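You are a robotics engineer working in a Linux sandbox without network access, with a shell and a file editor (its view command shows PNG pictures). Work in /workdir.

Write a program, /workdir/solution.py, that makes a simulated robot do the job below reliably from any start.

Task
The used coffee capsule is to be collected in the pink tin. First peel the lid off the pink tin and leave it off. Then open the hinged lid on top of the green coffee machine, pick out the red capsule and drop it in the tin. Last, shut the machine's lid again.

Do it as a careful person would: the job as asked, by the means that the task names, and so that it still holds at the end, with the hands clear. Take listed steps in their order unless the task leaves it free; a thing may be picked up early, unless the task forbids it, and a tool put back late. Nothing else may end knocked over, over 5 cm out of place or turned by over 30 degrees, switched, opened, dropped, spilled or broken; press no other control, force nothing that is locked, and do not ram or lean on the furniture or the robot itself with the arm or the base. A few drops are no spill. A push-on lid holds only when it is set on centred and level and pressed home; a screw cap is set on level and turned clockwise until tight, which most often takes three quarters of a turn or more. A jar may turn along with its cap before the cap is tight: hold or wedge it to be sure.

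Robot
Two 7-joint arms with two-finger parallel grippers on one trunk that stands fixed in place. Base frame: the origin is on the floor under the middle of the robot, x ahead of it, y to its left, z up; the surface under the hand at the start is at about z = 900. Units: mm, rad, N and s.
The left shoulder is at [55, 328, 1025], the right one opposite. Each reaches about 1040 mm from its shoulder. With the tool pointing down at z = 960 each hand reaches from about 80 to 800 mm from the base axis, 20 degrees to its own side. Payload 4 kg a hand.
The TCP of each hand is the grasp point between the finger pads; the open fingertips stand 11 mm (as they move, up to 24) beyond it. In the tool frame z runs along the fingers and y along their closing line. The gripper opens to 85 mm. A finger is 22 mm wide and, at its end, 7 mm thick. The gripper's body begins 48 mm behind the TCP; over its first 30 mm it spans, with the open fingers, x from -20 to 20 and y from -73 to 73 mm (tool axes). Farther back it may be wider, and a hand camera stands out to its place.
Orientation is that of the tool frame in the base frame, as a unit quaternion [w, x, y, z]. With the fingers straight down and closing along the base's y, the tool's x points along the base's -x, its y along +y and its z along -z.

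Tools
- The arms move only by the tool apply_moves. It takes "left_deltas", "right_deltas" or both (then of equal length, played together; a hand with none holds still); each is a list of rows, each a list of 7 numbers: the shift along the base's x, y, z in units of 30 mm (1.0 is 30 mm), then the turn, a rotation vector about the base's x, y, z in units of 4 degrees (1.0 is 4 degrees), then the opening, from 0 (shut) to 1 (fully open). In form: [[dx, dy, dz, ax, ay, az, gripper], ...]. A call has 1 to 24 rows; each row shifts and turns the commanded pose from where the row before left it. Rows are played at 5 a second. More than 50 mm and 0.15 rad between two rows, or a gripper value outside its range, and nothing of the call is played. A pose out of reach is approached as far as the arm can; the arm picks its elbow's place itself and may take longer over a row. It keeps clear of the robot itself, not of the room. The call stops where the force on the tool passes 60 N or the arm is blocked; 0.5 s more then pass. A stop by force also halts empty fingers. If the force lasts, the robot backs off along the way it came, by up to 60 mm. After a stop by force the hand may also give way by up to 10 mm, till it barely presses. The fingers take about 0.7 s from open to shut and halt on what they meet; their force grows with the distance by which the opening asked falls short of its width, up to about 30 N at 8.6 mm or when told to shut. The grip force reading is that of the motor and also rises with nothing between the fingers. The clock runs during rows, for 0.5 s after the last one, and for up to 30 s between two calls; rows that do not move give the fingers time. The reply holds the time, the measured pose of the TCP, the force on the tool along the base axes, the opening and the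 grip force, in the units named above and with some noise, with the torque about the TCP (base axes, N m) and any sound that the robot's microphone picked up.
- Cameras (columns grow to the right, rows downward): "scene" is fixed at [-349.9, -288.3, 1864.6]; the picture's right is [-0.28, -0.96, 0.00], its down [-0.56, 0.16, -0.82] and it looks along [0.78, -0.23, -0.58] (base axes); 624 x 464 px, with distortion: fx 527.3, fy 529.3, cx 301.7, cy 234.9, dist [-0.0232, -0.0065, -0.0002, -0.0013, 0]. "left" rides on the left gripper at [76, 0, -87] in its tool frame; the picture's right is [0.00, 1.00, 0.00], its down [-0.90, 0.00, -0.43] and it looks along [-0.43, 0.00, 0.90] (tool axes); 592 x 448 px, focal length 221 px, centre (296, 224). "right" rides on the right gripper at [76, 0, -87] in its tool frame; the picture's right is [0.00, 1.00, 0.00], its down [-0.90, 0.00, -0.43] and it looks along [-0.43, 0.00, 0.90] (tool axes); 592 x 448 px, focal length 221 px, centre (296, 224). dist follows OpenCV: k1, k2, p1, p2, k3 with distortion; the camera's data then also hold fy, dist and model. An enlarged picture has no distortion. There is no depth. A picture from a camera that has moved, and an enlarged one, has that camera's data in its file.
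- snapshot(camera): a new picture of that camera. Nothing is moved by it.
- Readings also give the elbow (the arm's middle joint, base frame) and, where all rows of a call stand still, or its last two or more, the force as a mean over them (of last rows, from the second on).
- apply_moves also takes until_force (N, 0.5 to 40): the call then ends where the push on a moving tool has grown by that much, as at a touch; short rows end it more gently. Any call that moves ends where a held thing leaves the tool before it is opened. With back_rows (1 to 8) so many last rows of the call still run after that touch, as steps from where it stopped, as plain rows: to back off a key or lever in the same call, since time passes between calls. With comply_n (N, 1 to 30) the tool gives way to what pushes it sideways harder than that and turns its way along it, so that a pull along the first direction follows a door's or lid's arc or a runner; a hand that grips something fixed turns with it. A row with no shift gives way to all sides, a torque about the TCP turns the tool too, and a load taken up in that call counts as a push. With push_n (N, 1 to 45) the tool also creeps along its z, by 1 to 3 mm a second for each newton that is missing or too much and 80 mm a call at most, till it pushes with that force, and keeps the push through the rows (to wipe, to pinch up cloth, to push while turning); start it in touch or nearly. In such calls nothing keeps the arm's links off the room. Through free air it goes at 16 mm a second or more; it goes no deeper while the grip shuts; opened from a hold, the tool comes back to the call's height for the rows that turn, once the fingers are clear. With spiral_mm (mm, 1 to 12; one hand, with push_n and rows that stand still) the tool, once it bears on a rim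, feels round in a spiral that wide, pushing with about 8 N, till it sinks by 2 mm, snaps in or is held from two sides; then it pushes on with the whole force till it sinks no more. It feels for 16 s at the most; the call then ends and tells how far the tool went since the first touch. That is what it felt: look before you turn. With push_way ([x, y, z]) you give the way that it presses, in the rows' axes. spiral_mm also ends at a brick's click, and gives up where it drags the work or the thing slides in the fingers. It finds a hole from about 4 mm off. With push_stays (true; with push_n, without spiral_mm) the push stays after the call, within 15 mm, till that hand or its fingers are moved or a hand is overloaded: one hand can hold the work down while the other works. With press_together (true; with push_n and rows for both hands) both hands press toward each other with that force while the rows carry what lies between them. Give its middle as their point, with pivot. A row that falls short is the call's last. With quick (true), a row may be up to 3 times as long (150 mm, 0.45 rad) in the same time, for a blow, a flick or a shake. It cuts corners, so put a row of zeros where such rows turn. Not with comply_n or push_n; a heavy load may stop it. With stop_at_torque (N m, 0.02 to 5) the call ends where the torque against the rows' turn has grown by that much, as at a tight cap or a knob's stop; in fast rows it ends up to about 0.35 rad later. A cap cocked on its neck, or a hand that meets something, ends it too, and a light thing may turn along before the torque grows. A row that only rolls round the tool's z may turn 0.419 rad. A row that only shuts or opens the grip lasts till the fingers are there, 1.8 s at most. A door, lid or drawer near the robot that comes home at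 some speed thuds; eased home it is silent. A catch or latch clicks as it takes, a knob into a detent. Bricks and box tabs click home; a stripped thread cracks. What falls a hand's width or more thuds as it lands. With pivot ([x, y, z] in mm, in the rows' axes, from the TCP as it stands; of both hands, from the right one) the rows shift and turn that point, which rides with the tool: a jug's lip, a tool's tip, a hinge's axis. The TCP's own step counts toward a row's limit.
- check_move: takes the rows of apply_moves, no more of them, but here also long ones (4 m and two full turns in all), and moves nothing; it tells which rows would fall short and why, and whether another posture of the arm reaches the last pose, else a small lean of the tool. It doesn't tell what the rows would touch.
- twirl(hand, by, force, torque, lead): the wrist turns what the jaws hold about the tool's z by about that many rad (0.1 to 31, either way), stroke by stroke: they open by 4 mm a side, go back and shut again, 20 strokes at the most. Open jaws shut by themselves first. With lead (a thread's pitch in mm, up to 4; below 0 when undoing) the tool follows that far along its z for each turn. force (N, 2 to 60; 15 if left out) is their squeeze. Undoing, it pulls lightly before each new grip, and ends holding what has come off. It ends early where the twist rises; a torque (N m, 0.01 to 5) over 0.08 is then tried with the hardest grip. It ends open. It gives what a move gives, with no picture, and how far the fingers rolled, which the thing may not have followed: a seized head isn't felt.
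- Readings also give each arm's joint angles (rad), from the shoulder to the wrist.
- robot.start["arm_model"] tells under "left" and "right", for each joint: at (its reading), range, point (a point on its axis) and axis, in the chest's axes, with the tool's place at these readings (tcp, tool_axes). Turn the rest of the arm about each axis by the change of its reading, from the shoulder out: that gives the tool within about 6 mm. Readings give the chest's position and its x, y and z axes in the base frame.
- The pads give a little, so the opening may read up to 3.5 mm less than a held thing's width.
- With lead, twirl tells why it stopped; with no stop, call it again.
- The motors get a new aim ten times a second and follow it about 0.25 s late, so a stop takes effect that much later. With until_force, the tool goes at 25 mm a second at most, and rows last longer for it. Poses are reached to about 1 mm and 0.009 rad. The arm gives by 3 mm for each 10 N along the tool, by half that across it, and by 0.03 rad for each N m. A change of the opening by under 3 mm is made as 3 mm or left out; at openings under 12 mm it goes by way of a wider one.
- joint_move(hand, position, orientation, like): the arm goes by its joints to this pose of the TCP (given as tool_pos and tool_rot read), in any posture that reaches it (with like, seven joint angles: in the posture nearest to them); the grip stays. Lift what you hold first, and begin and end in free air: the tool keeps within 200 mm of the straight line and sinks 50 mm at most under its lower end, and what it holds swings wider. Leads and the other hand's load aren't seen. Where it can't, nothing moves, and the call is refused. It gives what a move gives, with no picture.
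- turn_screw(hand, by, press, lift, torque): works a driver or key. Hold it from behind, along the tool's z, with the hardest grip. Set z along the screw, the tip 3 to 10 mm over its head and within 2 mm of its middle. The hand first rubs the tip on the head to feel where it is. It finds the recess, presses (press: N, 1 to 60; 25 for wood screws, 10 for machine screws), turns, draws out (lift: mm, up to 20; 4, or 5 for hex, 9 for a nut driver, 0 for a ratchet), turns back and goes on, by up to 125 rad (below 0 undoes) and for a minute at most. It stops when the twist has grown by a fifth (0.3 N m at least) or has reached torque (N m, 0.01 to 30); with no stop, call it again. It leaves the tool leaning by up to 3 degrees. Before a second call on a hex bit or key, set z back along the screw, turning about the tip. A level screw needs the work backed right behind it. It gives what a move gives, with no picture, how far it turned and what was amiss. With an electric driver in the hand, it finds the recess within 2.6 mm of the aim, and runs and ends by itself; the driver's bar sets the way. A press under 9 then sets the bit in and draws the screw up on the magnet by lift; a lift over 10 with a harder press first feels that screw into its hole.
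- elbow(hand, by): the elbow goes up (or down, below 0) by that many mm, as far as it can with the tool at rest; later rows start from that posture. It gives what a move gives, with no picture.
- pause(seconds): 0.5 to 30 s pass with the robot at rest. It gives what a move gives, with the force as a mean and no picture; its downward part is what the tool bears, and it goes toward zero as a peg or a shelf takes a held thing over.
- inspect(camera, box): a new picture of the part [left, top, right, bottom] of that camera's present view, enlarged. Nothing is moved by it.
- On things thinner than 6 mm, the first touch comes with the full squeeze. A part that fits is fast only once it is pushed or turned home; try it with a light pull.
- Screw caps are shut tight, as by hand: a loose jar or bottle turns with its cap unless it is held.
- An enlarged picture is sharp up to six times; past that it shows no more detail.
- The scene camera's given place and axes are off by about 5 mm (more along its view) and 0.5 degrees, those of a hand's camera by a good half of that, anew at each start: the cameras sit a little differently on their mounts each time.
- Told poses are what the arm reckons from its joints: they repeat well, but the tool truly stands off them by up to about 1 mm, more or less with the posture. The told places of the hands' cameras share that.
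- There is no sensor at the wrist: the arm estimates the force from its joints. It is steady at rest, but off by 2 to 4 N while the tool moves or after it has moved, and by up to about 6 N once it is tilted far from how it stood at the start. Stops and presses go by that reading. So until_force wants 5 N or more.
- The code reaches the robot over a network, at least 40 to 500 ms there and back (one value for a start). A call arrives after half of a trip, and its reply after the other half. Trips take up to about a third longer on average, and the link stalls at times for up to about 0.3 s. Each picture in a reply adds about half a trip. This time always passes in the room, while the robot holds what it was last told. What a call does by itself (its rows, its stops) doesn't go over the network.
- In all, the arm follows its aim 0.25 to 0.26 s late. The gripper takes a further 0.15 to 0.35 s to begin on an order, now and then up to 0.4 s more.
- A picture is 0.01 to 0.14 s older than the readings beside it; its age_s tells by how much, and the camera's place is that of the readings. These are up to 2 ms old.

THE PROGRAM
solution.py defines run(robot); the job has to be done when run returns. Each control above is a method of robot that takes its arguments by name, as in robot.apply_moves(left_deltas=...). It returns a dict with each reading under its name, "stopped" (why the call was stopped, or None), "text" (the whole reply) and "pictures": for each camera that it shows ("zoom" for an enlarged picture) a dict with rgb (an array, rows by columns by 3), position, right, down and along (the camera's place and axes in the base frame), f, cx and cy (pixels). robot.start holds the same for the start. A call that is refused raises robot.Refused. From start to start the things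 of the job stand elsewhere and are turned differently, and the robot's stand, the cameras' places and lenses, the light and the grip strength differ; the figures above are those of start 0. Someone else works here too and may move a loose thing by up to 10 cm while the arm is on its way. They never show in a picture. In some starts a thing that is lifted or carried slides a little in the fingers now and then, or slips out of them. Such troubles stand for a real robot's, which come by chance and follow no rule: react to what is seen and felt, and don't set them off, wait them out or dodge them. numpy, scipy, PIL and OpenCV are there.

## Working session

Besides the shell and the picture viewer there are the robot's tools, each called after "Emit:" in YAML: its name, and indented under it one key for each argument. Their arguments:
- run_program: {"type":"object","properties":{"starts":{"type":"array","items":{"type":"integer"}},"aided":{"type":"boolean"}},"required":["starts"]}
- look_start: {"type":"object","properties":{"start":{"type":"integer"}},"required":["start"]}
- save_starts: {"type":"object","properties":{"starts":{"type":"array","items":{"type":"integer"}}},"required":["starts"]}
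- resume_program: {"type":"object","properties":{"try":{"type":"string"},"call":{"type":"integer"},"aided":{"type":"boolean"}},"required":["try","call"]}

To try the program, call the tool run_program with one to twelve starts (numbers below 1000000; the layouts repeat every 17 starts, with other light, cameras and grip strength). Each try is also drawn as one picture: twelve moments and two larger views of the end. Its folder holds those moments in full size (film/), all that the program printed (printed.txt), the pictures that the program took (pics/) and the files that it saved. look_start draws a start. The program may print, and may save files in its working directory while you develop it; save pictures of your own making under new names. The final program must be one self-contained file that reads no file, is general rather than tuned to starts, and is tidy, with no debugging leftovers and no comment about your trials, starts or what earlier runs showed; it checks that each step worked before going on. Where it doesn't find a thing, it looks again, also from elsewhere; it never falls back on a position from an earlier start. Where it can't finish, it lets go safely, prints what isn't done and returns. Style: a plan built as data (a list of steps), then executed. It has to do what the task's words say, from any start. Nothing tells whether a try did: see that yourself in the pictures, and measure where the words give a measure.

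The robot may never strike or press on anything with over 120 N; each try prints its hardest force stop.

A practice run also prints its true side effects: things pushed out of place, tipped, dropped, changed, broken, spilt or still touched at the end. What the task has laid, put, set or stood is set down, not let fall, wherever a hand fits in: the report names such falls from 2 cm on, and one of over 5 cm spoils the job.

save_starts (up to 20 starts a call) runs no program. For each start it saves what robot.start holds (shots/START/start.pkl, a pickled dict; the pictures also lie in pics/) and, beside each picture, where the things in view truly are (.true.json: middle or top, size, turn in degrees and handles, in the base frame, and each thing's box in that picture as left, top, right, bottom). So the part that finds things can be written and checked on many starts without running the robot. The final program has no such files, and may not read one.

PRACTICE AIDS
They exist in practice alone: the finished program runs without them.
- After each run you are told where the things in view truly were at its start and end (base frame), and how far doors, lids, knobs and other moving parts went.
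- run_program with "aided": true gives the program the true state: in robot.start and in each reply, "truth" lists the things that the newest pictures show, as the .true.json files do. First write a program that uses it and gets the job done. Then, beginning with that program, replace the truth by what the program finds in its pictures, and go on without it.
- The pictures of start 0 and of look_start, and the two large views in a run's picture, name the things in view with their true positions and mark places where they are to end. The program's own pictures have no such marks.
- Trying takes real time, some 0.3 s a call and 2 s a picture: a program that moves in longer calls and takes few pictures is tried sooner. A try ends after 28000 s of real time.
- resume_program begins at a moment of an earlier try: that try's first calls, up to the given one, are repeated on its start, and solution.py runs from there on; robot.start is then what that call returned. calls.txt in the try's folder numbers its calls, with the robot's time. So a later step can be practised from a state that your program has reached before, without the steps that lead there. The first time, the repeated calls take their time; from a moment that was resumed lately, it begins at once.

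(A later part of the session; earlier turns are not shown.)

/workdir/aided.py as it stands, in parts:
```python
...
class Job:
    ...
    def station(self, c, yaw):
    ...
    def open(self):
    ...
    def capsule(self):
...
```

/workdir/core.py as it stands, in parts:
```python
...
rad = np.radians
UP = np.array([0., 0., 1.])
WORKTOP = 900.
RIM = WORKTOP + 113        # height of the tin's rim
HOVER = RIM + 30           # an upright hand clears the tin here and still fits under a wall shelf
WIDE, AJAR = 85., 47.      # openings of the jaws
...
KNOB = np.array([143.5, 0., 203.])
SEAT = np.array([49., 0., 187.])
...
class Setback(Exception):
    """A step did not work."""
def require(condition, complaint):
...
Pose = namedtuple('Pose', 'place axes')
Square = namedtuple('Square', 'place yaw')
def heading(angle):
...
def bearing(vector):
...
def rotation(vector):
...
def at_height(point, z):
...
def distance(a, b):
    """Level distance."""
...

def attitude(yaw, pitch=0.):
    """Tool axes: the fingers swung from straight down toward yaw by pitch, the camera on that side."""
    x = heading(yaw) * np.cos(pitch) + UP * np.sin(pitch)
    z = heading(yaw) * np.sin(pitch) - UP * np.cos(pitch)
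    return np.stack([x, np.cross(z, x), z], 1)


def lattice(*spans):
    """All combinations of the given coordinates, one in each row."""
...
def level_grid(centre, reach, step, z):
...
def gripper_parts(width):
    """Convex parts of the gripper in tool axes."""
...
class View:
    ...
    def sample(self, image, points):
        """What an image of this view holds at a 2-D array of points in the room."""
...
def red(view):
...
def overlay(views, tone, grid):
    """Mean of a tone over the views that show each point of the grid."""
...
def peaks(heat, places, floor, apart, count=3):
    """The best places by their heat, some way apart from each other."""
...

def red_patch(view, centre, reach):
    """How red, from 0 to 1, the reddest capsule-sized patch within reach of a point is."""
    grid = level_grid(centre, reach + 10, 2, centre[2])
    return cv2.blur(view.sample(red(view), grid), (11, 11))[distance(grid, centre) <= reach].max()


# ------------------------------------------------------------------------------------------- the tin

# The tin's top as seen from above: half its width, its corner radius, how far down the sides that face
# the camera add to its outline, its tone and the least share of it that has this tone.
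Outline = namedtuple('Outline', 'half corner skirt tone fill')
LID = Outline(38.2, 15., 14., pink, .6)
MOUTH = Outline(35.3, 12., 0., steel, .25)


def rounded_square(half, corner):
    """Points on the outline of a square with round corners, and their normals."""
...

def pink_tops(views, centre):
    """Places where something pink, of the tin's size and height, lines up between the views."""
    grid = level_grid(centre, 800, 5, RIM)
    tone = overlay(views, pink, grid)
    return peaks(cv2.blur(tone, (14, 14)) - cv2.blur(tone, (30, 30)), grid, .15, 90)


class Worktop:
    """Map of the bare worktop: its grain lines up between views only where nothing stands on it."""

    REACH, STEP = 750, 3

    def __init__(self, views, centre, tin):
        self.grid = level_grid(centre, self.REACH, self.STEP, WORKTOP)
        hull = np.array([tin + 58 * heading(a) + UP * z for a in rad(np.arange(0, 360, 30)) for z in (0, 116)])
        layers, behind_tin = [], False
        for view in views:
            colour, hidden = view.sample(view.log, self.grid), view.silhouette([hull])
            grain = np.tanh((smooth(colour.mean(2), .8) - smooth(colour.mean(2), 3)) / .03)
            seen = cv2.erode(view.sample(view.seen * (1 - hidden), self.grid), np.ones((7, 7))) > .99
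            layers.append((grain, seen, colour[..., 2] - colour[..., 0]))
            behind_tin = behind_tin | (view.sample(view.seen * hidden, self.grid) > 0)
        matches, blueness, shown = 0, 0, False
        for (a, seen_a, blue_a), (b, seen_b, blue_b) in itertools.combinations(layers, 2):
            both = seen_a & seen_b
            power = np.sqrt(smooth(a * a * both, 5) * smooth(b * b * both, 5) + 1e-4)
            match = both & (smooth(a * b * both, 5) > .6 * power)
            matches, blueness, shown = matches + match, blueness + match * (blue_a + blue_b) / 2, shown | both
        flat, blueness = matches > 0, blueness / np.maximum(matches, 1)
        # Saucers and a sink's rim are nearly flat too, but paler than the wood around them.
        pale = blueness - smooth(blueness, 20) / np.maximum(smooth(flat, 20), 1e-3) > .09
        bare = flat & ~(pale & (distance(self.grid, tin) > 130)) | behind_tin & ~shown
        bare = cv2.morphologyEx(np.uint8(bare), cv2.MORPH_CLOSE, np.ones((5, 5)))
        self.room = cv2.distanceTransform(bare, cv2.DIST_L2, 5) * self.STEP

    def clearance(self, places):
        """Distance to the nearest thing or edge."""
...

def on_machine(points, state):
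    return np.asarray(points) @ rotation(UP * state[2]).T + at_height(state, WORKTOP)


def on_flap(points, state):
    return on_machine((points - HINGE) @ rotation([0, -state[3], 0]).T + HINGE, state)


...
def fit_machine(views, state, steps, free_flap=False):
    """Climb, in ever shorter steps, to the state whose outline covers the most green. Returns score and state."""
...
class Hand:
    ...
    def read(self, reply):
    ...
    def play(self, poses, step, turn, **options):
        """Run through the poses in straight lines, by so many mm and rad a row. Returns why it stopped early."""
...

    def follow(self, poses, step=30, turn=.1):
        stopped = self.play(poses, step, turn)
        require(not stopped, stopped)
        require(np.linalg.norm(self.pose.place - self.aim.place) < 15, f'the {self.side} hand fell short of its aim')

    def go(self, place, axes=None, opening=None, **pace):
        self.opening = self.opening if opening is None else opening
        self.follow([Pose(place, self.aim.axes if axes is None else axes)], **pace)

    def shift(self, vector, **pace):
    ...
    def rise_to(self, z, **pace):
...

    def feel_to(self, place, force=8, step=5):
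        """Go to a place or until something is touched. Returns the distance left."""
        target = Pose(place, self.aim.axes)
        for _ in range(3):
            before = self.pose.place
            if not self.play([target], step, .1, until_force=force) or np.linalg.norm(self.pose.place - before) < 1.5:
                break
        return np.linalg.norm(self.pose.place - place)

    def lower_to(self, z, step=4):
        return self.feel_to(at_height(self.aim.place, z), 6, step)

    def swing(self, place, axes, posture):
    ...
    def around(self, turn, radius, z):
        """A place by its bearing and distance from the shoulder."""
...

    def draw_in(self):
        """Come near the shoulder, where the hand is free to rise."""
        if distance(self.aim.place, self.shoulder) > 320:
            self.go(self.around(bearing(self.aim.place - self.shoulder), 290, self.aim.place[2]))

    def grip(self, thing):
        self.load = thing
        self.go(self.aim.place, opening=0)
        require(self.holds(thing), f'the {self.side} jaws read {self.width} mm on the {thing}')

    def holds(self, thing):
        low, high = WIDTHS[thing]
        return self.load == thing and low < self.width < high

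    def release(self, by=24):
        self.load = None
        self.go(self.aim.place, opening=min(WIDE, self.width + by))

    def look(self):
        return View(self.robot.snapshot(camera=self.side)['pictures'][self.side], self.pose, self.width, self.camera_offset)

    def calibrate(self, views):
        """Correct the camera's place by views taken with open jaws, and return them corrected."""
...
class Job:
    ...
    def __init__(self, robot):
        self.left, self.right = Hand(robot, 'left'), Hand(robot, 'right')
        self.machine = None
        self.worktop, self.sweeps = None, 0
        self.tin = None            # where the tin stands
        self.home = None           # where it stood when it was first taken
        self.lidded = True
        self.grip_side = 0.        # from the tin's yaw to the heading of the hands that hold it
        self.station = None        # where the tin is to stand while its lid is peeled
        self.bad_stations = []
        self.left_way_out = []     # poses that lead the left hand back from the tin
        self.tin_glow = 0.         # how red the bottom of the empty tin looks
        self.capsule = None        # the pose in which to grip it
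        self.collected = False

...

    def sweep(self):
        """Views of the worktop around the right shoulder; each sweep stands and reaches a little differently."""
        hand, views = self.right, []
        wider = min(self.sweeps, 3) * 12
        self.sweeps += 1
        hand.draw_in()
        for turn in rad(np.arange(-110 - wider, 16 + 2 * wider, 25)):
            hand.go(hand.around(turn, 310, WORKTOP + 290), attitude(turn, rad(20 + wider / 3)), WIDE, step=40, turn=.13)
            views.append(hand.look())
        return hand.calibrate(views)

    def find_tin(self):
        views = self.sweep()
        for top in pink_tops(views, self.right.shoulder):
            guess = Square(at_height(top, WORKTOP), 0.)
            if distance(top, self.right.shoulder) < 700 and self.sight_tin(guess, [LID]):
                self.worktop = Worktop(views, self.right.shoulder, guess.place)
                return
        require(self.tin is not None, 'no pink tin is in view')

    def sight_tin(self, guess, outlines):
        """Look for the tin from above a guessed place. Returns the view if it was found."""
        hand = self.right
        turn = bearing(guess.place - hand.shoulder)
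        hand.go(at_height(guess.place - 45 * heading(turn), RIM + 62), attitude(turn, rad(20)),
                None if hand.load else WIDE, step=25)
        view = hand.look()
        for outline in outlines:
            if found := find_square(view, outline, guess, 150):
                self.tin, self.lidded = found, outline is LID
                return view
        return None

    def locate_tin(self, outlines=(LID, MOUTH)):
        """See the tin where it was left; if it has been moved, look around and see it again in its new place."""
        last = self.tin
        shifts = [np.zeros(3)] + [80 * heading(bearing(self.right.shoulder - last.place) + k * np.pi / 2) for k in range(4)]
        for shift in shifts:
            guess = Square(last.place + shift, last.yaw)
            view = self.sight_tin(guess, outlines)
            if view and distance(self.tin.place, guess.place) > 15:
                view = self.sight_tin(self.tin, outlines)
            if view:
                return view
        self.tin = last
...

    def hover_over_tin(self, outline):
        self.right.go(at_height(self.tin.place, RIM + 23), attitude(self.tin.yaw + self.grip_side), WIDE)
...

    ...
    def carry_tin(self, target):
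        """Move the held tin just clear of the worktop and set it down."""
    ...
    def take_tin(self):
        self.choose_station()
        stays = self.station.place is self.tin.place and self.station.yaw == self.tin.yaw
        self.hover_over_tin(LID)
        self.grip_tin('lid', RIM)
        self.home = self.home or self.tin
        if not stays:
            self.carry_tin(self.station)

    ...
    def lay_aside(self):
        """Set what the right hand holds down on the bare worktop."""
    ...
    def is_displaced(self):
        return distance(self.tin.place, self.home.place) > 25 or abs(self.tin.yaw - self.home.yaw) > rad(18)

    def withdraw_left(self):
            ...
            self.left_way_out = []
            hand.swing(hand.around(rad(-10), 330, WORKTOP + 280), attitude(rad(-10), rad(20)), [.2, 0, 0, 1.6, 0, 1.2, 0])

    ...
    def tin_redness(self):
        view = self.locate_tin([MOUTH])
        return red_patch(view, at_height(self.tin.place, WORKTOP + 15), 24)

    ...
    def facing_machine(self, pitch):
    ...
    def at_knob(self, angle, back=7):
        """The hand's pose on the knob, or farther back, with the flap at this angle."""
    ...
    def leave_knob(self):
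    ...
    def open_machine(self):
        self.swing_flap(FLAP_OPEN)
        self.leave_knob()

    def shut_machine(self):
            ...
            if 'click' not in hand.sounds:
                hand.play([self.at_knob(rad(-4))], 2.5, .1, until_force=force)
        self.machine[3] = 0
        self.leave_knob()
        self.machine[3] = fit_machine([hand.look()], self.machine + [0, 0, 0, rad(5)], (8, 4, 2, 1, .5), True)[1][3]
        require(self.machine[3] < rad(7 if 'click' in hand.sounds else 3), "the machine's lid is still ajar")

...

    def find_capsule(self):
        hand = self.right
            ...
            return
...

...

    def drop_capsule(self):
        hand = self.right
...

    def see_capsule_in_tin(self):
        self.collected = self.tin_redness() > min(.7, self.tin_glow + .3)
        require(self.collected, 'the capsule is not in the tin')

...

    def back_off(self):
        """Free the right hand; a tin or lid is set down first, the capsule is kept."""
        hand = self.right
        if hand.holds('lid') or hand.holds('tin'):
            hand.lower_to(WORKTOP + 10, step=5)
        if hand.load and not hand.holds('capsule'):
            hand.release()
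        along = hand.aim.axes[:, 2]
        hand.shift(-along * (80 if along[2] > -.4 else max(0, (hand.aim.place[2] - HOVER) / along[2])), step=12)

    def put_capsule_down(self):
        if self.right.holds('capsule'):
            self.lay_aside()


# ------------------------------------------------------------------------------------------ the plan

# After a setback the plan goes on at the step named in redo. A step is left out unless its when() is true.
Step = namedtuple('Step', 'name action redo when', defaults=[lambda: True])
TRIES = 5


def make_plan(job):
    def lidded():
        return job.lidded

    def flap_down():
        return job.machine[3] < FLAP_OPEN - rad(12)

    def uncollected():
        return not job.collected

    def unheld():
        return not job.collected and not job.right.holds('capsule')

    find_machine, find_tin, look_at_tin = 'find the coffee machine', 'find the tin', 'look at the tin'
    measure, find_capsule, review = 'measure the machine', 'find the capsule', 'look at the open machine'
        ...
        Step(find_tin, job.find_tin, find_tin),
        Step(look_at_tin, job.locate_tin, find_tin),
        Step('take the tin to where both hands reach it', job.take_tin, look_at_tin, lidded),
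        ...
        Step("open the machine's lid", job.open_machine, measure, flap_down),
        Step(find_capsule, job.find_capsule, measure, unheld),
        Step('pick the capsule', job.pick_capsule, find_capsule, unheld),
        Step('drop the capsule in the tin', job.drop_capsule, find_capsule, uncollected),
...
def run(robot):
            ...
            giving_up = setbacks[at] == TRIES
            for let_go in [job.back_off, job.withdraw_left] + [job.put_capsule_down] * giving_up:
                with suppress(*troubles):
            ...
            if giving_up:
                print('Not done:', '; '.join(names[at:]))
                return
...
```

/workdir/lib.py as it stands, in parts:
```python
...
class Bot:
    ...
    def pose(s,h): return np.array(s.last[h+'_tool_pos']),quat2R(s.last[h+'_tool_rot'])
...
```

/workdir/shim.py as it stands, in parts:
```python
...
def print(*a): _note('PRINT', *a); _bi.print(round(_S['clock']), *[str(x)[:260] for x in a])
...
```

```bash
cd /workdir && python - <<'E'
s=open('core.py').read()
def rep(a,b,cnt=1):
    global s
    assert s.count(a)>=1,a
    s=s.replace(a,b) if cnt==0 else s.replace(a,b,cnt)
def between(a,b,new):
    global s
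    i=s.index(a); j=s.index(b,i); s=s[:i]+new+s[j:]

between('def red_patch(','# ------------------------------------------------------------------------------------------- the tin','''def red_patch(view, centre, reach):
    """The reddest capsule-sized patch within reach of a point, on its level: how red (0 to 1), and its middle."""
    grid = level_grid(centre, reach + 24, 2, centre[2])
    tone = view.sample(red(view), grid)
    fill = cv2.blur(tone, (11, 11)) * (distance(grid, centre) <= reach)
    weights = tone * (distance(grid, grid.reshape(-1, 3)[fill.argmax()]) < 26) + 1e-9
    return fill.max(), np.average(grid, (0, 1), weights)


def red_spots(views, grid):
    """How clearly at least two of the views show a lone, capsule-sized red spot at each point of a 3 mm grid."""
    tones = [view.sample(red(view) * view.seen, grid) for view in views]
    return np.sort([cv2.blur(tone, (7, 7)) - 2 * cv2.blur(tone, (27, 27)) for tone in tones], 0)[-2]


''')
between('def pink_tops(','class Worktop','''def likely_tops(views, outline, centre):
    """Places where a patch of the tin's tone and size lines up between the views at the tin's height."""
    grid = level_grid(centre, 800, 5, RIM)
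    tone = overlay(views, outline.tone, grid)
    tops = peaks(cv2.blur(tone, (14, 14)) - cv2.blur(tone, (30, 30)), grid, .15, 90)
    return [at_height(top, WORKTOP) for top in tops]


''')
rep('''        self.room = cv2.distanceTransform(bare, cv2.DIST_L2, 5) * self.STEP
''','''        self.room = cv2.distanceTransform(bare, cv2.DIST_L2, 5) * self.STEP
        self.red_things = cv2.dilate(np.uint8(overlay(views, red, self.grid) > .3), np.ones((15, 15))) > 0
''')
rep('''

def on_machine(points, state):''','''# Boxes that the hand keeps out of, by two corners: housing, raised flap, spout and cup stand.
BULK = np.array([[(-170, -56, 0), (90, 56, 172)], [(-170, -56, 0), (30, 56, 390)],
                 [(0, -37, 143), (121, 37, 172)], [(0, -40, 0), (156, 40, 41)]])


def on_machine(points, state):''')
rep('''def on_flap(points, state):''','''def room_to_machine(points, state):
    local = (points - at_height(state, WORKTOP)) @ rotation(UP * state[2])
    return np.min([np.maximum(low - local, local - high).max(-1) for low, high in BULK], 0)


def on_flap(points, state):''')

between('    def follow(self','    def go(self','''    def follow(self, poses, step=30, turn=.1):
        stopped = self.play(poses, step, turn)
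        require(not stopped, stopped)
        if np.linalg.norm(self.pose.place - self.aim.place) > 15:
            self.aim = self.pose
            raise Setback(f'the {self.side} hand fell short of its aim')

''')
between('    def feel_to(self','    def lower_to','''    def press_to(self, place, force, step):
        """Go straight to a place, or until the push grows by that force. Returns whether it was stopped."""
        start, axes = self.aim
        line = place - start
        stopped = self.play([Pose(place, axes)], step, .1, until_force=force)
        if stopped:
            self.aim = Pose(start + line * ((self.pose.place - start) @ line) / max(line @ line, 1e-6), axes)
        return bool(stopped)

    def feel_to(self, place, force=8, step=5):
        """Go to a place or until a touch holds the hand back for good. Returns the distance left."""
        for _ in range(3):
            before = self.pose.place
            if not self.press_to(place, force, step) or np.linalg.norm(self.pose.place - before) < 1.5:
                break
        return np.linalg.norm(self.pose.place - place)

''')
between('    def draw_in(self','    def holds(','''    def draw_in(self):
        """Bring an upright hand near the shoulder, where it is free to rise."""
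        if distance(self.aim.place, self.shoulder) > 320 and self.aim.axes[2, 2] < -.7:
            self.go(self.around(bearing(self.aim.place - self.shoulder), 290, self.aim.place[2]))

    def lookout(self, turn, pitch=rad(20)):
        """A pose in free air near the shoulder, with a wide view of the worktop."""
        return Pose(self.around(turn, 310, WORKTOP + 290), attitude(turn, pitch))

    def settle(self, turn):
        """Swing to a lookout, with all joints far from their limits."""
        self.swing(*self.lookout(turn), [turn, -.3, 0, 1.7, 0, 1.4, 0])

    def grip(self, thing):
        self.load, self.opening = thing, 0
        for _ in range(2):
            if not self.play([self.aim], 1, 1):
                break
        require(self.holds(thing), f'the {self.side} jaws read {self.width} mm on the {thing}')

''')
between('    def sweep(self','    def sight_tin','''    def sweep(self):
        """Views of the worktop around the right shoulder; each sweep stands and reaches a little differently."""
        hand, views = self.right, []
        wider = self.sweeps % 4 * 12
        self.sweeps += 1
        hand.draw_in()
        for turn in rad(np.arange(-110 - wider / 2, 16 + 2 * wider, 25)):
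            hand.go(*hand.lookout(turn, rad(20 + wider / 3)), None if hand.load else WIDE, step=40, turn=.13)
            views.append(hand.look())
        return views

    def can_look_at(self, place):
        return 150 < distance(place, self.right.shoulder) < 650 and distance(place, on_machine(KNOB, self.machine)) > 130

    def find_tin(self):
        views = self.right.calibrate(self.sweep())
        for place in likely_tops(views, LID, self.right.shoulder):
            if self.can_look_at(place) and self.sight_tin(Square(place, 0.), [LID]):
                self.worktop = Worktop(views, self.right.shoulder, place)
                return
        raise Setback('no pink tin is in view')

''')
between('    def locate_tin(self','    def hover_over_tin','''    def tin_guesses(self, outlines):
        """Where to look: where the tin was left, around that place, and wherever a new sweep suggests."""
        place, yaw = self.tin
        yield self.tin
        for k in range(4):
            yield Square(place + 80 * heading(bearing(self.right.shoulder - place) + k * np.pi / 2), yaw)
        views = self.sweep()
        for outline in outlines:
            yield from (Square(top, yaw) for top in likely_tops(views, outline, self.right.shoulder))

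    def locate_tin(self, outlines=(LID, MOUTH)):
        """See where the tin stands now; a new place is confirmed from above it. Returns the last view."""
        last = self.tin
        for guess in self.tin_guesses(outlines):
            view = self.can_look_at(guess.place) and self.sight_tin(guess, outlines)
            if view and distance(self.tin.place, last.place) > 15:
                view = self.can_look_at(self.tin.place) and self.sight_tin(self.tin, outlines)
            if view:
                return view
        self.tin = last
        raise Setback('the tin is not in view')

''')
rep('''        stays = self.station.place is self.tin.place and self.station.yaw == self.tin.yaw
''','')
rep('''        if not stays:
            self.carry_tin(self.station)''','''        if differ(self.tin, self.station, 8, rad(7)):
            self.carry_tin(self.station)''')
rep('''        return distance(self.tin.place, self.home.place) > 25 or abs(self.tin.yaw - self.home.yaw) > rad(18)''','''        return differ(self.tin, self.home, 25, rad(18))''')
rep('''def attitude(yaw''','''def differ(a, b, length, angle):
    return distance(a.place, b.place) > length or abs(a.yaw - b.yaw) > angle


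def attitude(yaw''')
rep('''            hand.swing(hand.around(rad(-10), 330, WORKTOP + 280), attitude(rad(-10), rad(20)), [.2, 0, 0, 1.6, 0, 1.2, 0])''','''            hand.settle(rad(-10))''')
rep('''self.swing(*self.lookout(turn), [turn, -.3''','''self.swing(*self.lookout(turn), [-turn, -.3''')
rep('''at_height(self.tin.place, WORKTOP + 15), 24)''','''at_height(self.tin.place, WORKTOP + 15), 24)[0]''')
rep('''hand.play([self.at_knob(rad(-4))], 2.5, .1, until_force=force)''','''hand.press_to(self.at_knob(rad(-4)).place, force, 2.5)''')
rep('''        self.capsule = None        # the pose in which to grip it
''','''        self.capsule = None        # its middle, with the tool axes in which to grip it
        self.search_views = []
''')
between('    def find_capsule(self','    def drop_capsule','''    def sight_capsule(self, place, axes, reach):
        """Look for the capsule from where the hand would start toward it."""
        self.right.go(place + UP * 17 - 105 * axes[:, 2], axes, AJAR + 10)
        redness, middle = red_patch(self.right.look(), place, reach)
        self.capsule = Pose(middle, axes) if redness > .5 else None

    def look_in_seat(self):
        seat = on_machine(SEAT, self.machine)
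        self.search_views = []
        self.right.go(on_machine([190, 0, 300], self.machine), self.facing_machine(80))
        self.sight_capsule(seat, self.facing_machine(84), 14)
        if self.capsule and distance(self.capsule.place, seat) < 7:
            self.capsule = Pose(seat, self.capsule.axes)

    def grasp_axes(self, middle):
        """The tool axes that reach a loose capsule with the most room to the machine, the tin and other things."""
        shoulder = self.right.shoulder
        hull = np.vstack([*gripper_parts(60), lattice((55, 100), (-25, 25), (-70, -110)),
                          lattice((-45, 45), (-45, 45), (-120, -180, -240, -310))])
        swept = np.vstack([hull - [0, 0, back] for back in (12, 55, 105)])

        def crowding(option):
            turn, pitch = option
            axes = attitude(bearing(middle - shoulder) + turn, pitch)
            points = middle + UP * 10 + swept @ axes.T
            machine = room_to_machine(points, self.machine)
            tin = np.maximum(distance(points, self.tin.place) - 50, points[:, 2] - RIM)
            others = np.maximum(self.worktop.clearance(points), points[:, 2] - WORKTOP - 90) + 99 * (machine < 50)
            room = np.minimum(np.minimum(machine, tin), others + 6)
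            out_of_reach = not 280 < np.linalg.norm(middle - 322 * axes[:, 2] - shoulder) < 715
            return (np.maximum(12 - room, 0) ** 2).sum() + 20 * abs(pitch) + 5 * abs(turn) + 1e6 * out_of_reach

        turn, pitch = min(itertools.product(rad(np.arange(-90, 91, 15)), rad([0, -25, 25, 45, 68])), key=crowding)
        return attitude(bearing(middle - shoulder) + turn, pitch)

    def search(self, views):
        """Look through the views so far for the capsule: on top of the machine, on its cup stand, on the worktop."""
        self.search_views += views
        floor = self.worktop.grid + UP * 15
        grids = [level_grid(on_machine([100, 0, 0], self.machine), 120, 3, WORKTOP + z) for z in (187, 55)]
        allowed = [(np.abs(room_to_machine(grid, self.machine) - 12) < 5) & (room_to_machine(grid - UP * 18, self.machine) < 0)
                   for grid in grids]
        allowed.append((room_to_machine(floor, self.machine) > 5) & ~self.worktop.red_things
                       & (distance(floor, self.tin.place) > 45) & (distance(floor, self.right.shoulder) > 150))
        heats = [red_spots(self.search_views, grid) * mask for grid, mask in zip([*grids, floor], allowed)]
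        places = np.vstack([grid.reshape(-1, 3) for grid in [*grids, floor]])
        for middle in peaks(np.concatenate([heat.ravel() for heat in heats]), places, .25, 40):
            axes = self.facing_machine(84) if middle[2] > RIM else self.grasp_axes(middle)
            self.right.go(self.above_capsule(middle, axes), axes)
            self.sight_capsule(middle, axes, 25)
            if self.capsule:
                return
            self.right.go(self.above_capsule(middle, axes))

    def above_capsule(self, middle, axes):
        """Over the start of the way to the capsule, high enough to pass over the tin."""
        start = middle + UP * 17 - 105 * axes[:, 2]
        return at_height(start, max(start[2], HOVER + 40 * (1 + axes[2, 2])))

    def search_by_machine(self):
        views = []
        for aside in (0, 110, -110):
            self.right.go(on_machine([280, aside, 290], self.machine), attitude(self.machine[2] + np.pi + aside / 300, rad(55)), WIDE)
            views.append(self.right.look())
        self.search(views)

    def look_in_tin(self):
        self.collected = self.tin_redness() > min(.7, self.tin_glow + .3)

    def search_worktop(self):
        self.search(self.sweep())
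        require(self.capsule, 'the capsule is not in view')

    def pick_capsule(self):
        """Reach over the capsule, sink till the fingers touch what it rests on, and grip just above that."""
        hand, (middle, axes) = self.right, self.capsule
        place = middle - 14 * at_height(axes[:, 2], 0)
        require(hand.feel_to(place + UP * 17, step=12) < 10, 'the hand met something before the capsule')
        hand.lower_to(place[2] + 3, step=2)
        hand.shift(UP * (.3 - 5 * axes[2, 2]))
        hand.grip('capsule')
        hand.shift(UP * 18, step=4)
        hand.shift(-100 * axes[:, 2], step=15)
        hand.rise_to(self.above_capsule(middle, axes)[2], step=15)
        require(hand.holds('capsule'), 'the capsule has slipped')

''')
rep('''        self.collected = self.tin_redness() > min(.7, self.tin_glow + .3)
        require(self.collected''','''        self.look_in_tin()
        require(self.collected''')
between('    def back_off(self','# ------------------------------------------------------------------------------------------ the plan','''    def back_off(self):
        """Free the right hand; a tin or lid is set down first, the capsule is kept."""
        hand = self.right
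        if hand.holds('lid') or hand.holds('tin'):
            hand.lower_to(WORKTOP + 10, step=5)
        if hand.load and not hand.holds('capsule'):
            hand.release()
        if hand.aim.axes[2, 2] > -.8:
            hand.shift(UP * 18 * hand.holds('capsule'), step=6)
            hand.shift(-90 * hand.aim.axes[:, 2], step=15)
        hand.rise_to(max(hand.aim.place[2], HOVER), step=10)

    def retire(self):
        hand = self.right
        turn = bearing(hand.aim.place - hand.shoulder)
        with suppress(Setback):
            hand.draw_in()
            hand.go(*hand.lookout(turn))
        hand.settle(turn)

    def put_capsule_down(self):
        if self.right.holds('capsule'):
            self.lay_aside()

    def undone(self):
        faults = [('the lid is still on the tin', self.lidded),
                  ('the tin is not back in its place', self.home and self.is_displaced()),
                  ('the capsule is not in the tin', not self.collected),
                  ("the machine's lid is not shut", self.machine is not None and self.machine[3] > 0)]
        return [fault for fault, found in faults if found]


''')
rep('''        self.machine[3] = fit_machine([hand.look()], self.machine + [0, 0, 0, rad(5)], (8, 4, 2, 1, .5), True)[1][3]
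        require(self.machine[3] < rad(7 if 'click' in hand.sounds else 3), "the machine's lid is still ajar")''','''        angle = fit_machine([hand.look()], self.machine + [0, 0, 0, rad(5)], (8, 4, 2, 1, .5), True)[1][3]
        self.machine[3] = 0 if angle < rad(7 if 'click' in hand.sounds else 3) else angle
        require(self.machine[3] == 0, "the machine's lid is still ajar")''')
rep('''        self.machine[3] = 0
        self.leave_knob()''','''        self.leave_knob()''')
rep('''self.machine + [0, 0, 0, rad(5)], (8, 4, 2, 1, .5), True)''','''self.machine.copy(), (8, 4, 2, 1, .5), True)''')
rep('''    find_machine, find_tin, look_at_tin''','''    def lost():
        return unheld() and not job.capsule

    find_machine, find_tin, look_at_tin''')
rep('''Step(look_at_tin, job.locate_tin, find_tin)''','''Step(look_at_tin, job.locate_tin, look_at_tin)''')
rep('''        Step(find_capsule, job.find_capsule, measure, unheld),
''','''        Step(find_capsule, job.look_in_seat, measure, unheld),
        Step('search by the machine', job.search_by_machine, measure, lost),
        Step('search the tin', job.look_in_tin, measure, lost),
        Step('search the worktop', job.search_worktop, measure, lost),
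''')
rep('''[job.back_off, job.withdraw_left] + [job.put_capsule_down] * giving_up''','''[job.back_off, job.withdraw_left, job.retire] + [job.put_capsule_down] * giving_up''')
rep('''print('Not done:', '; '.join(names[at:]))''','''print('Not done:', '; '.join(job.undone() or [step.name]))''')
open('core.py','w').write(s)
E
grep -n "swing(" core.py; grep -h " l " runs/017_start17/log.txt | cut -c1-170 | tail -4; grep -h " r " runs/017_start17/log.txt | cut -c1-170 | head -9
```

```text
488:    def swing(self, place, axes, posture):
510:        self.swing(*self.lookout(turn), [-turn, -.3, 0, 1.7, 0, 1.4, 0])
563:            hand.swing(hand.around(turn, 430, WORKTOP + 310), attitude(turn, rad(60)), [turn, -.2, 0, 2, 0, .3, 0])
698:        hand.swing(far, axes, [-bearing(grip - hand.shoulder), .8, 0, 1.5, 0, -.4, 0])
  31 l 55.6 [ 318.1 -562.7  945.5] F [1.3 1.3 1.7] w 73.7 q [ 1.4  1.1  0.2  1.  -0.2 -0.1  0. ] el [ 135.  -35. 1220.]  
  43 l 76.1 [ 318.1 -562.7  945.5] F [1.8 0.6 1.3] w 85.3 q [ 1.4  1.1  0.2  1.  -0.2 -0.1  0. ] el [ 135.  -35. 1220.]  
  44 l 79.1 [ 282.4 -467.1 1017. ] F [1.7 0.7 1. ] w 85.3 q [ 1.4  0.8  0.1  1.5 -0.2 -0.3  0.1] el [ 110.   40. 1326.]  
  45 l 84.5 [ 380.   271.1 1180.2] F [ 1.   0.  -0.7] w 85.3 q [ 0.  -0.2 -0.1  1.7 -0.   1.3  0. ] el [ -33.  338. 1435.]  
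  0 r 0.0 [ 373.7 -335.3 1129. ] F [0. 0. 0.] w 85.3 q [ 1.4 -0.1  1.3  1.6  0.1  1.6  3. ] el [  62. -379. 1443.]  
  1 r 9.5 [ 369.6 -634.6 1209.9] F [ 0.1  0.  -1.6] w 85.3 q [-0.8 -0.3 -0.   2.1  0.   0.4 -0. ] el [ -45. -233. 1421.]  
  3 r 12.1 [ 270.5 -536.2 1209.7] F [ 0.  -1.9 -0.3] w 85.3 q [-0.8 -0.7 -0.   2.2 -0.   0.6  0. ] el [-145. -130. 1333.]  
  4 r 15.1 [ -41.6 -621.7 1189.9] F [ 0.9 -0.8  1.8] w 85.3 q [-1.3 -0.3  0.4  1.7  0.2  1.4 -0.3] el [  19. -214. 1427.]  
  6 r 16.7 [  92.7 -639.2 1190.1] F [-1.1 -0.9  0. ] w 85.3 q [-1.1 -0.3  0.2  1.7  0.1  1.4 -0.2] el [   3. -234. 1431.]  
  8 r 18.4 [ 221.  -599.1 1190.3] F [-1.3 -0.5  0.2] w 85.3 q [-0.9 -0.2  0.1  1.7  0.   1.4 -0. ] el [  -5. -250. 1433.]  
  10 r 20.2 [ 319.  -507.9 1190.3] F [-0.1 -1.4 -0.8] w 85.3 q [-0.8 -0.2 -0.1  1.7 -0.   1.4  0. ] el [ -19. -263. 1433.]  
  12 r 22.0 [ 370.1 -383.9 1189.9] F [ 0.3 -2.1 -1.6] w 85.3 q [-0.6 -0.3 -0.3  1.7 -0.1  1.4  0.1] el [ -32. -273. 1432.]  
  14 r 23.6 [ 363.8 -250.  1190. ] F [-0.6 -0.3 -0.9] w 85.3 q [-0.5 -0.3 -0.5  1.7 -0.2  1.4  0.3] el [ -48. -283. 1429.]  
```

```bash
cd /workdir && wc -l core.py shim.py && sed -n 1,330p core.py
```

```text
 1038 core.py
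   34 shim.py
 1072 total
"""Collect the coffee machine's used capsule in the pink tin.

The right hand finds everything with its camera and does the work; the left hand holds the tin while
its lid is peeled off. Lengths are in mm, angles in rad and forces in N. The plan is at the end.
"""
import itertools
from collections import Counter, namedtuple
from contextlib import suppress
from functools import cached_property

import cv2
import numpy as np
from scipy.ndimage import map_coordinates
from scipy.spatial.transform import Rotation

rad = np.radians
UP = np.array([0., 0., 1.])

WORKTOP = 900.
RIM = WORKTOP + 113        # height of the tin's rim
HOVER = RIM + 30           # an upright hand clears the tin here and still fits under a wall shelf
WIDE, AJAR = 85., 47.      # openings of the jaws

# What the jaws read when they hold each thing.
WIDTHS = {'lid': (78, 84), 'tin': (70, 77), 'knob': (19, 28), 'capsule': (15, 40)}

# The machine's own axes start on the worktop under the hinge of its lid (the flap); x points to its front.
HINGE = np.array([0., 0., 229.])
KNOB = np.array([143.5, 0., 203.])
SEAT = np.array([49., 0., 187.])
FLAP_OPEN = rad(92)


class Setback(Exception):
    """A step did not work."""


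def require(condition, complaint):
    if not condition:
        raise Setback(complaint)


# ------------------------------------------------------------------------------------------ geometry

Pose = namedtuple('Pose', 'place axes')
Square = namedtuple('Square', 'place yaw')


def heading(angle):
    return np.array([np.cos(angle), np.sin(angle), 0.])


def bearing(vector):
    return np.arctan2(vector[1], vector[0])


def wrap(angle, period=2 * np.pi):
    return (angle + period / 2) % period - period / 2


def rotation(vector):
    return Rotation.from_rotvec(vector).as_matrix()


def at_height(point, z):
    return np.array([point[0], point[1], z], float)


def distance(a, b):
    """Level distance."""
    return np.linalg.norm(a[..., :2] - b[..., :2], axis=-1)


def gap(point, a, b):
    """Level distance of a point from the line between a and b."""
    line = (b - a)[:2]
    share = np.clip((point - a)[:2] @ line / max(line @ line, 1e-6), 0, 1)
    return distance(a + share * (b - a), point)


def differ(a, b, length, angle):
    return distance(a.place, b.place) > length or abs(a.yaw - b.yaw) > angle


def attitude(yaw, pitch=0.):
    """Tool axes: the fingers swung from straight down toward yaw by pitch, the camera on that side."""
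    x = heading(yaw) * np.cos(pitch) + UP * np.sin(pitch)
    z = heading(yaw) * np.sin(pitch) - UP * np.cos(pitch)
    return np.stack([x, np.cross(z, x), z], 1)


def lattice(*spans):
    """All combinations of the given coordinates, one in each row."""
    return np.stack(np.meshgrid(*spans, indexing='ij'), -1).reshape(-1, len(spans)).astype(float)


def level_grid(centre, reach, step, z):
    span = np.arange(-reach, reach + step / 2, step)
    return lattice(centre[0] + span, centre[1] + span, [z]).reshape(len(span), len(span), 3)


# ------------------------------------------------------------------------------------------ pictures

def gripper_parts(width):
    """Convex parts of the gripper in tool axes."""
    y = width / 2
    tip = np.interp(width, (0, 35, 60, 77, 85), (25, 24, 20, 15, 12))
    pad = lattice((-12, 12), (y - 1, y + 9), (tip, tip - 40))
    link = np.vstack([lattice((-15, 15), (y - 2, y + 20), [tip - 38]), lattice((-20, 20), (6, 50 + y / 2), [-78])])
    palm = lattice((-38, 38), (-40, 40), (-63, -80))
    return [pad, link, pad * [1, -1, 1], link * [1, -1, 1], palm]


class View:
    """A picture from the hand's camera, with the geometry to measure in it."""

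    def __init__(self, picture, pose, width, offset):
        self.picture, self.pose, self.width = picture, pose, width
        self.eye = picture['position'] + pose.axes @ offset
        self.axes = np.array([picture['right'], picture['down'], picture['along']])
        self.focal, self.centre = picture['f'], np.array([picture['cx'], picture['cy']])
        self.rgb = picture['rgb'].astype(np.float32)
        self.log = np.log(cv2.GaussianBlur(self.rgb, (0, 0), .7) + 8)
        self.seen = 1 - self.silhouette(part @ pose.axes.T + pose.place for part in gripper_parts(width))

    @cached_property
    def tint(self):
        """Log red, green and blue against the prevailing colour, which takes out the light's cast."""
        return np.moveaxis(self.log - np.median(self.log[::4, ::4][self.seen[::4, ::4] > 0], 0), 2, 0)

    def project(self, points):
        local = (points - self.eye) @ self.axes.T
        return local[..., :2] / np.maximum(local[..., 2:], 5) * self.focal + self.centre

    def on_level(self, pixel, z):
        ray = np.append((pixel - self.centre) / self.focal, 1) @ self.axes
        return self.eye + ray * (z - self.eye[2]) / ray[2]

    def silhouette(self, solids):
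        mask = np.zeros(self.rgb.shape[:2], np.uint8)
        for solid in solids:
            cv2.fillConvexPoly(mask, cv2.convexHull(np.int32(np.round(self.project(solid) * 8))), 1, shift=3)
        return mask

    def sample(self, image, points):
        """What an image of this view holds at a 2-D array of points in the room."""
        return cv2.remap(np.float32(image), np.float32(self.project(points)), None, cv2.INTER_LINEAR)


def ramp(x, low, high):
    return np.clip((x - low) / (high - low), 0, 1)


def smooth(image, sigma):
    return cv2.GaussianBlur(np.float32(image), (0, 0), sigma)


def pink(view):
    r, g, b = view.tint
    return ramp((r + b) / 2 - g, .08, .2) * ramp(b - g, .08, .2) * ramp(r - g, 1.2, .9)


def steel(view):
    r, g, _ = view.tint
    return ramp(g, -.15, -.45) * ramp(r - g, .15, 0)


def green(view):
    r, g, b = view.tint
    return ramp(.85 * g - r, .08, .2) * ramp(g - (r + b) / 2, .02, .09) * ramp(g, .25, 0)


def red(view):
    r, g, b = np.moveaxis(view.log, 2, 0)
    return ramp(r - np.maximum(g, b), .8, 1.2)


def camera_offset(views):
    """How far the camera sits from its told place (tool axes), by where the open fingers' edges show."""
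    y = views[0].width / 2
    edges = [((11, y + 6.2, 8.9), (11, y + 1.2, 8.9), 5), ((8.5, y, 11), (-8.5, y, 11), 10),
             ((-11, y, 7.5), (-11, y, -20), 14), ((11, y + 6.6, 0), (11, y + 6.6, 8), 4)]
    lines = [(np.linspace(*edge) * [1, side, 1], side) for edge in edges for side in (1, -1)]
    points = np.vstack([line for line, _ in lines])
    along = np.vstack([side * np.gradient(line, axis=0) for line, side in lines])
    grey = np.median([np.sqrt(view.rgb.mean(2) + 4) for view in views], 0)

    def pixels(local):
        return views[0].project(local @ views[0].pose.axes.T + views[0].pose.place)

    def brightness(uv):
        return map_coordinates(grey, [uv[..., 1], uv[..., 0]], order=1, mode='nearest')

    tangent = pixels(points + along) - pixels(points)
    outward = tangent[:, ::-1] * [1, -1] / np.linalg.norm(tangent, axis=1, keepdims=True)
    offset = np.zeros(3)
    for step, count, blur in ((1, 11, 1.8), (.3, 4, 1), (.1, 4, .8)):
        offsets = offset + lattice(*[np.arange(-count, count + 1) * step] * 3)
        uv = pixels(points - offsets[:, None])
        contrast = np.tanh((brightness(uv - outward * blur) - brightness(uv + outward * blur)) / 2.5).mean(1)
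        offset = offsets[contrast.argmax()]
    require(contrast.max() > .35, 'the fingers do not show clearly enough to place the camera')
    return offset


def overlay(views, tone, grid):
    """Mean of a tone over the views that show each point of the grid."""
    seen = np.array([view.sample(view.seen, grid) for view in views])
    tones = np.array([view.sample(tone(view), grid) for view in views])
    return (tones * seen).sum(0) / np.maximum(seen.sum(0), min(len(views), 1.5))


def peaks(heat, places, floor, apart, count=3):
    """The best places by their heat, some way apart from each other."""
    heat, places, found = heat.ravel().copy(), places.reshape(heat.size, -1), []
    while len(found) < count and heat.max() > floor:
        found.append(places[heat.argmax()])
        heat[distance(places, found[-1]) < apart] = floor
    return found


def red_patch(view, centre, reach):
    """The reddest capsule-sized patch within reach of a point, on its level: how red (0 to 1), and its middle."""
    grid = level_grid(centre, reach + 24, 2, centre[2])
    tone = view.sample(red(view), grid)
    fill = cv2.blur(tone, (11, 11)) * (distance(grid, centre) <= reach)
    weights = tone * (distance(grid, grid.reshape(-1, 3)[fill.argmax()]) < 26) + 1e-9
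    return fill.max(), np.average(grid, (0, 1), weights)


def red_spots(views, grid):
    """How clearly at least two of the views show a lone, capsule-sized red spot at each point of a 3 mm grid."""
    tones = [view.sample(red(view) * view.seen, grid) for view in views]
    return np.sort([cv2.blur(tone, (7, 7)) - 2 * cv2.blur(tone, (27, 27)) for tone in tones], 0)[-2]


# ------------------------------------------------------------------------------------------- the tin

# The tin's top as seen from above: half its width, its corner radius, how far down the sides that face
# the camera add to its outline, its tone and the least share of it that has this tone.
Outline = namedtuple('Outline', 'half corner skirt tone fill')
LID = Outline(38.2, 15., 14., pink, .6)
MOUTH = Outline(35.3, 12., 0., steel, .25)


def rounded_square(half, corner):
    """Points on the outline of a square with round corners, and their normals."""
    run = np.linspace(-1, 1, 8) * (half - corner)
    normals = np.array([heading(angle) for angle in rad([0] * 8 + [25, 65])])
    points = np.array([(half - corner, y, 0) for y in [*run, run[-1], run[-1]]]) + corner * normals
    quarters = [rotation(UP * k * np.pi / 2).T for k in range(4)]
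    return np.vstack([points @ q for q in quarters]), np.vstack([normals @ q for q in quarters])


def outline_contrast(view, outline, guesses, blur):
    """How well each guess (x, y, yaw, extra half width) lies on edges in the picture."""
    points, normals = rounded_square(outline.half, outline.corner)
    turns = rotation(guesses[:, 2:3] * UP).transpose(0, 2, 1)
    normals = normals @ turns
    points = points @ turns + guesses[:, None, :3] * [1, 1, 0] + UP * RIM + normals * guesses[:, None, 3:]
    facing = ((view.eye - points) * normals).sum(2, keepdims=True) > 0
    points = points - UP * outline.skirt * facing
    step = view.sample(view.log, points + normals * blur) - view.sample(view.log, points - normals * blur)
    light = step.mean(2)
    strength = np.sqrt(light ** 2 + 4 * ((step - light[..., None]) ** 2).sum(2))
    seen = view.sample(view.seen, points + normals * blur)
    return (np.tanh(strength / .5) * seen + .3 * (1 - seen)).mean(1)


def refine_square(view, outline, guess):
    for step, blur in ((2.5, 3), (.8, 1.5), (.25, 1)):
        span = np.arange(-3, 4) * step
        guesses = guess + lattice(span, span, span / 45, span[1:-1] if step < 1 else [0])
        guess = guesses[outline_contrast(view, outline, guesses, blur).argmax()]
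    return outline_contrast(view, outline, guess[None], 2.5)[0], guess


def find_square(view, outline, expected, reach):
    """The tin's top within reach of where it is expected, or None."""
    grid = level_grid(expected.place, reach + 30, 4, RIM)
    fill = cv2.blur(view.sample(outline.tone(view) * view.seen, grid), (15, 15))
    places = grid[(fill > outline.fill) & (distance(grid, expected.place) < reach)][:, :2]
    if not len(places):
        return None
    guesses = np.array([np.c_[places, np.tile([yaw, 0], (len(places), 1))] for yaw in rad(np.arange(0, 90, 9))])
    scores = np.array([outline_contrast(view, outline, batch, 3.5) for batch in guesses])
    contrast, best = max((refine_square(view, outline, guess) for guess in peaks(scores, guesses, 0, 15)),
                         key=lambda fit: fit[0])
    if contrast < .68:
        return None
    return Square(at_height(best, WORKTOP), expected.yaw + wrap(best[2] - expected.yaw, np.pi / 2))


def likely_tops(views, outline, centre):
    """Places where a patch of the tin's tone and size lines up between the views at the tin's height."""
    grid = level_grid(centre, 800, 5, RIM)
    tone = overlay(views, outline.tone, grid)
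    tops = peaks(cv2.blur(tone, (14, 14)) - cv2.blur(tone, (30, 30)), grid, .15, 90)
    return [at_height(top, WORKTOP) for top in tops]


class Worktop:
    """Map of the bare worktop: its grain lines up between views only where nothing stands on it."""

    REACH, STEP = 750, 3

    def __init__(self, views, centre, tin):
        self.grid = level_grid(centre, self.REACH, self.STEP, WORKTOP)
        hull = np.array([tin + 58 * heading(a) + UP * z for a in rad(np.arange(0, 360, 30)) for z in (0, 116)])
        layers, behind_tin = [], False
        for view in views:
            colour, hidden = view.sample(view.log, self.grid), view.silhouette([hull])
            grain = np.tanh((smooth(colour.mean(2), .8) - smooth(colour.mean(2), 3)) / .03)
            seen = cv2.erode(view.sample(view.seen * (1 - hidden), self.grid), np.ones((7, 7))) > .99
            layers.append((grain, seen, colour[..., 2] - colour[..., 0]))
            behind_tin = behind_tin | (view.sample(view.seen * hidden, self.grid) > 0)
        matches, blueness, shown = 0, 0, False
        for (a, seen_a, blue_a), (b, seen_b, blue_b) in itertools.combinations(layers, 2):
            both = seen_a & seen_b
            power = np.sqrt(smooth(a * a * both, 5) * smooth(b * b * both, 5) + 1e-4)
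            match = both & (smooth(a * b * both, 5) > .6 * power)
            matches, blueness, shown = matches + match, blueness + match * (blue_a + blue_b) / 2, shown | both
        flat, blueness = matches > 0, blueness / np.maximum(matches, 1)
        # Saucers and a sink's rim are nearly flat too, but paler than the wood around them.
        pale = blueness - smooth(blueness, 20) / np.maximum(smooth(flat, 20), 1e-3) > .09
        bare = flat & ~(pale & (distance(self.grid, tin) > 130)) | behind_tin & ~shown
        bare = cv2.morphologyEx(np.uint8(bare), cv2.MORPH_CLOSE, np.ones((5, 5)))
        self.room = cv2.distanceTransform(bare, cv2.DIST_L2, 5) * self.STEP
        self.red_things = cv2.dilate(np.uint8(overlay(views, red, self.grid) > .3), np.ones((15, 15))) > 0
```

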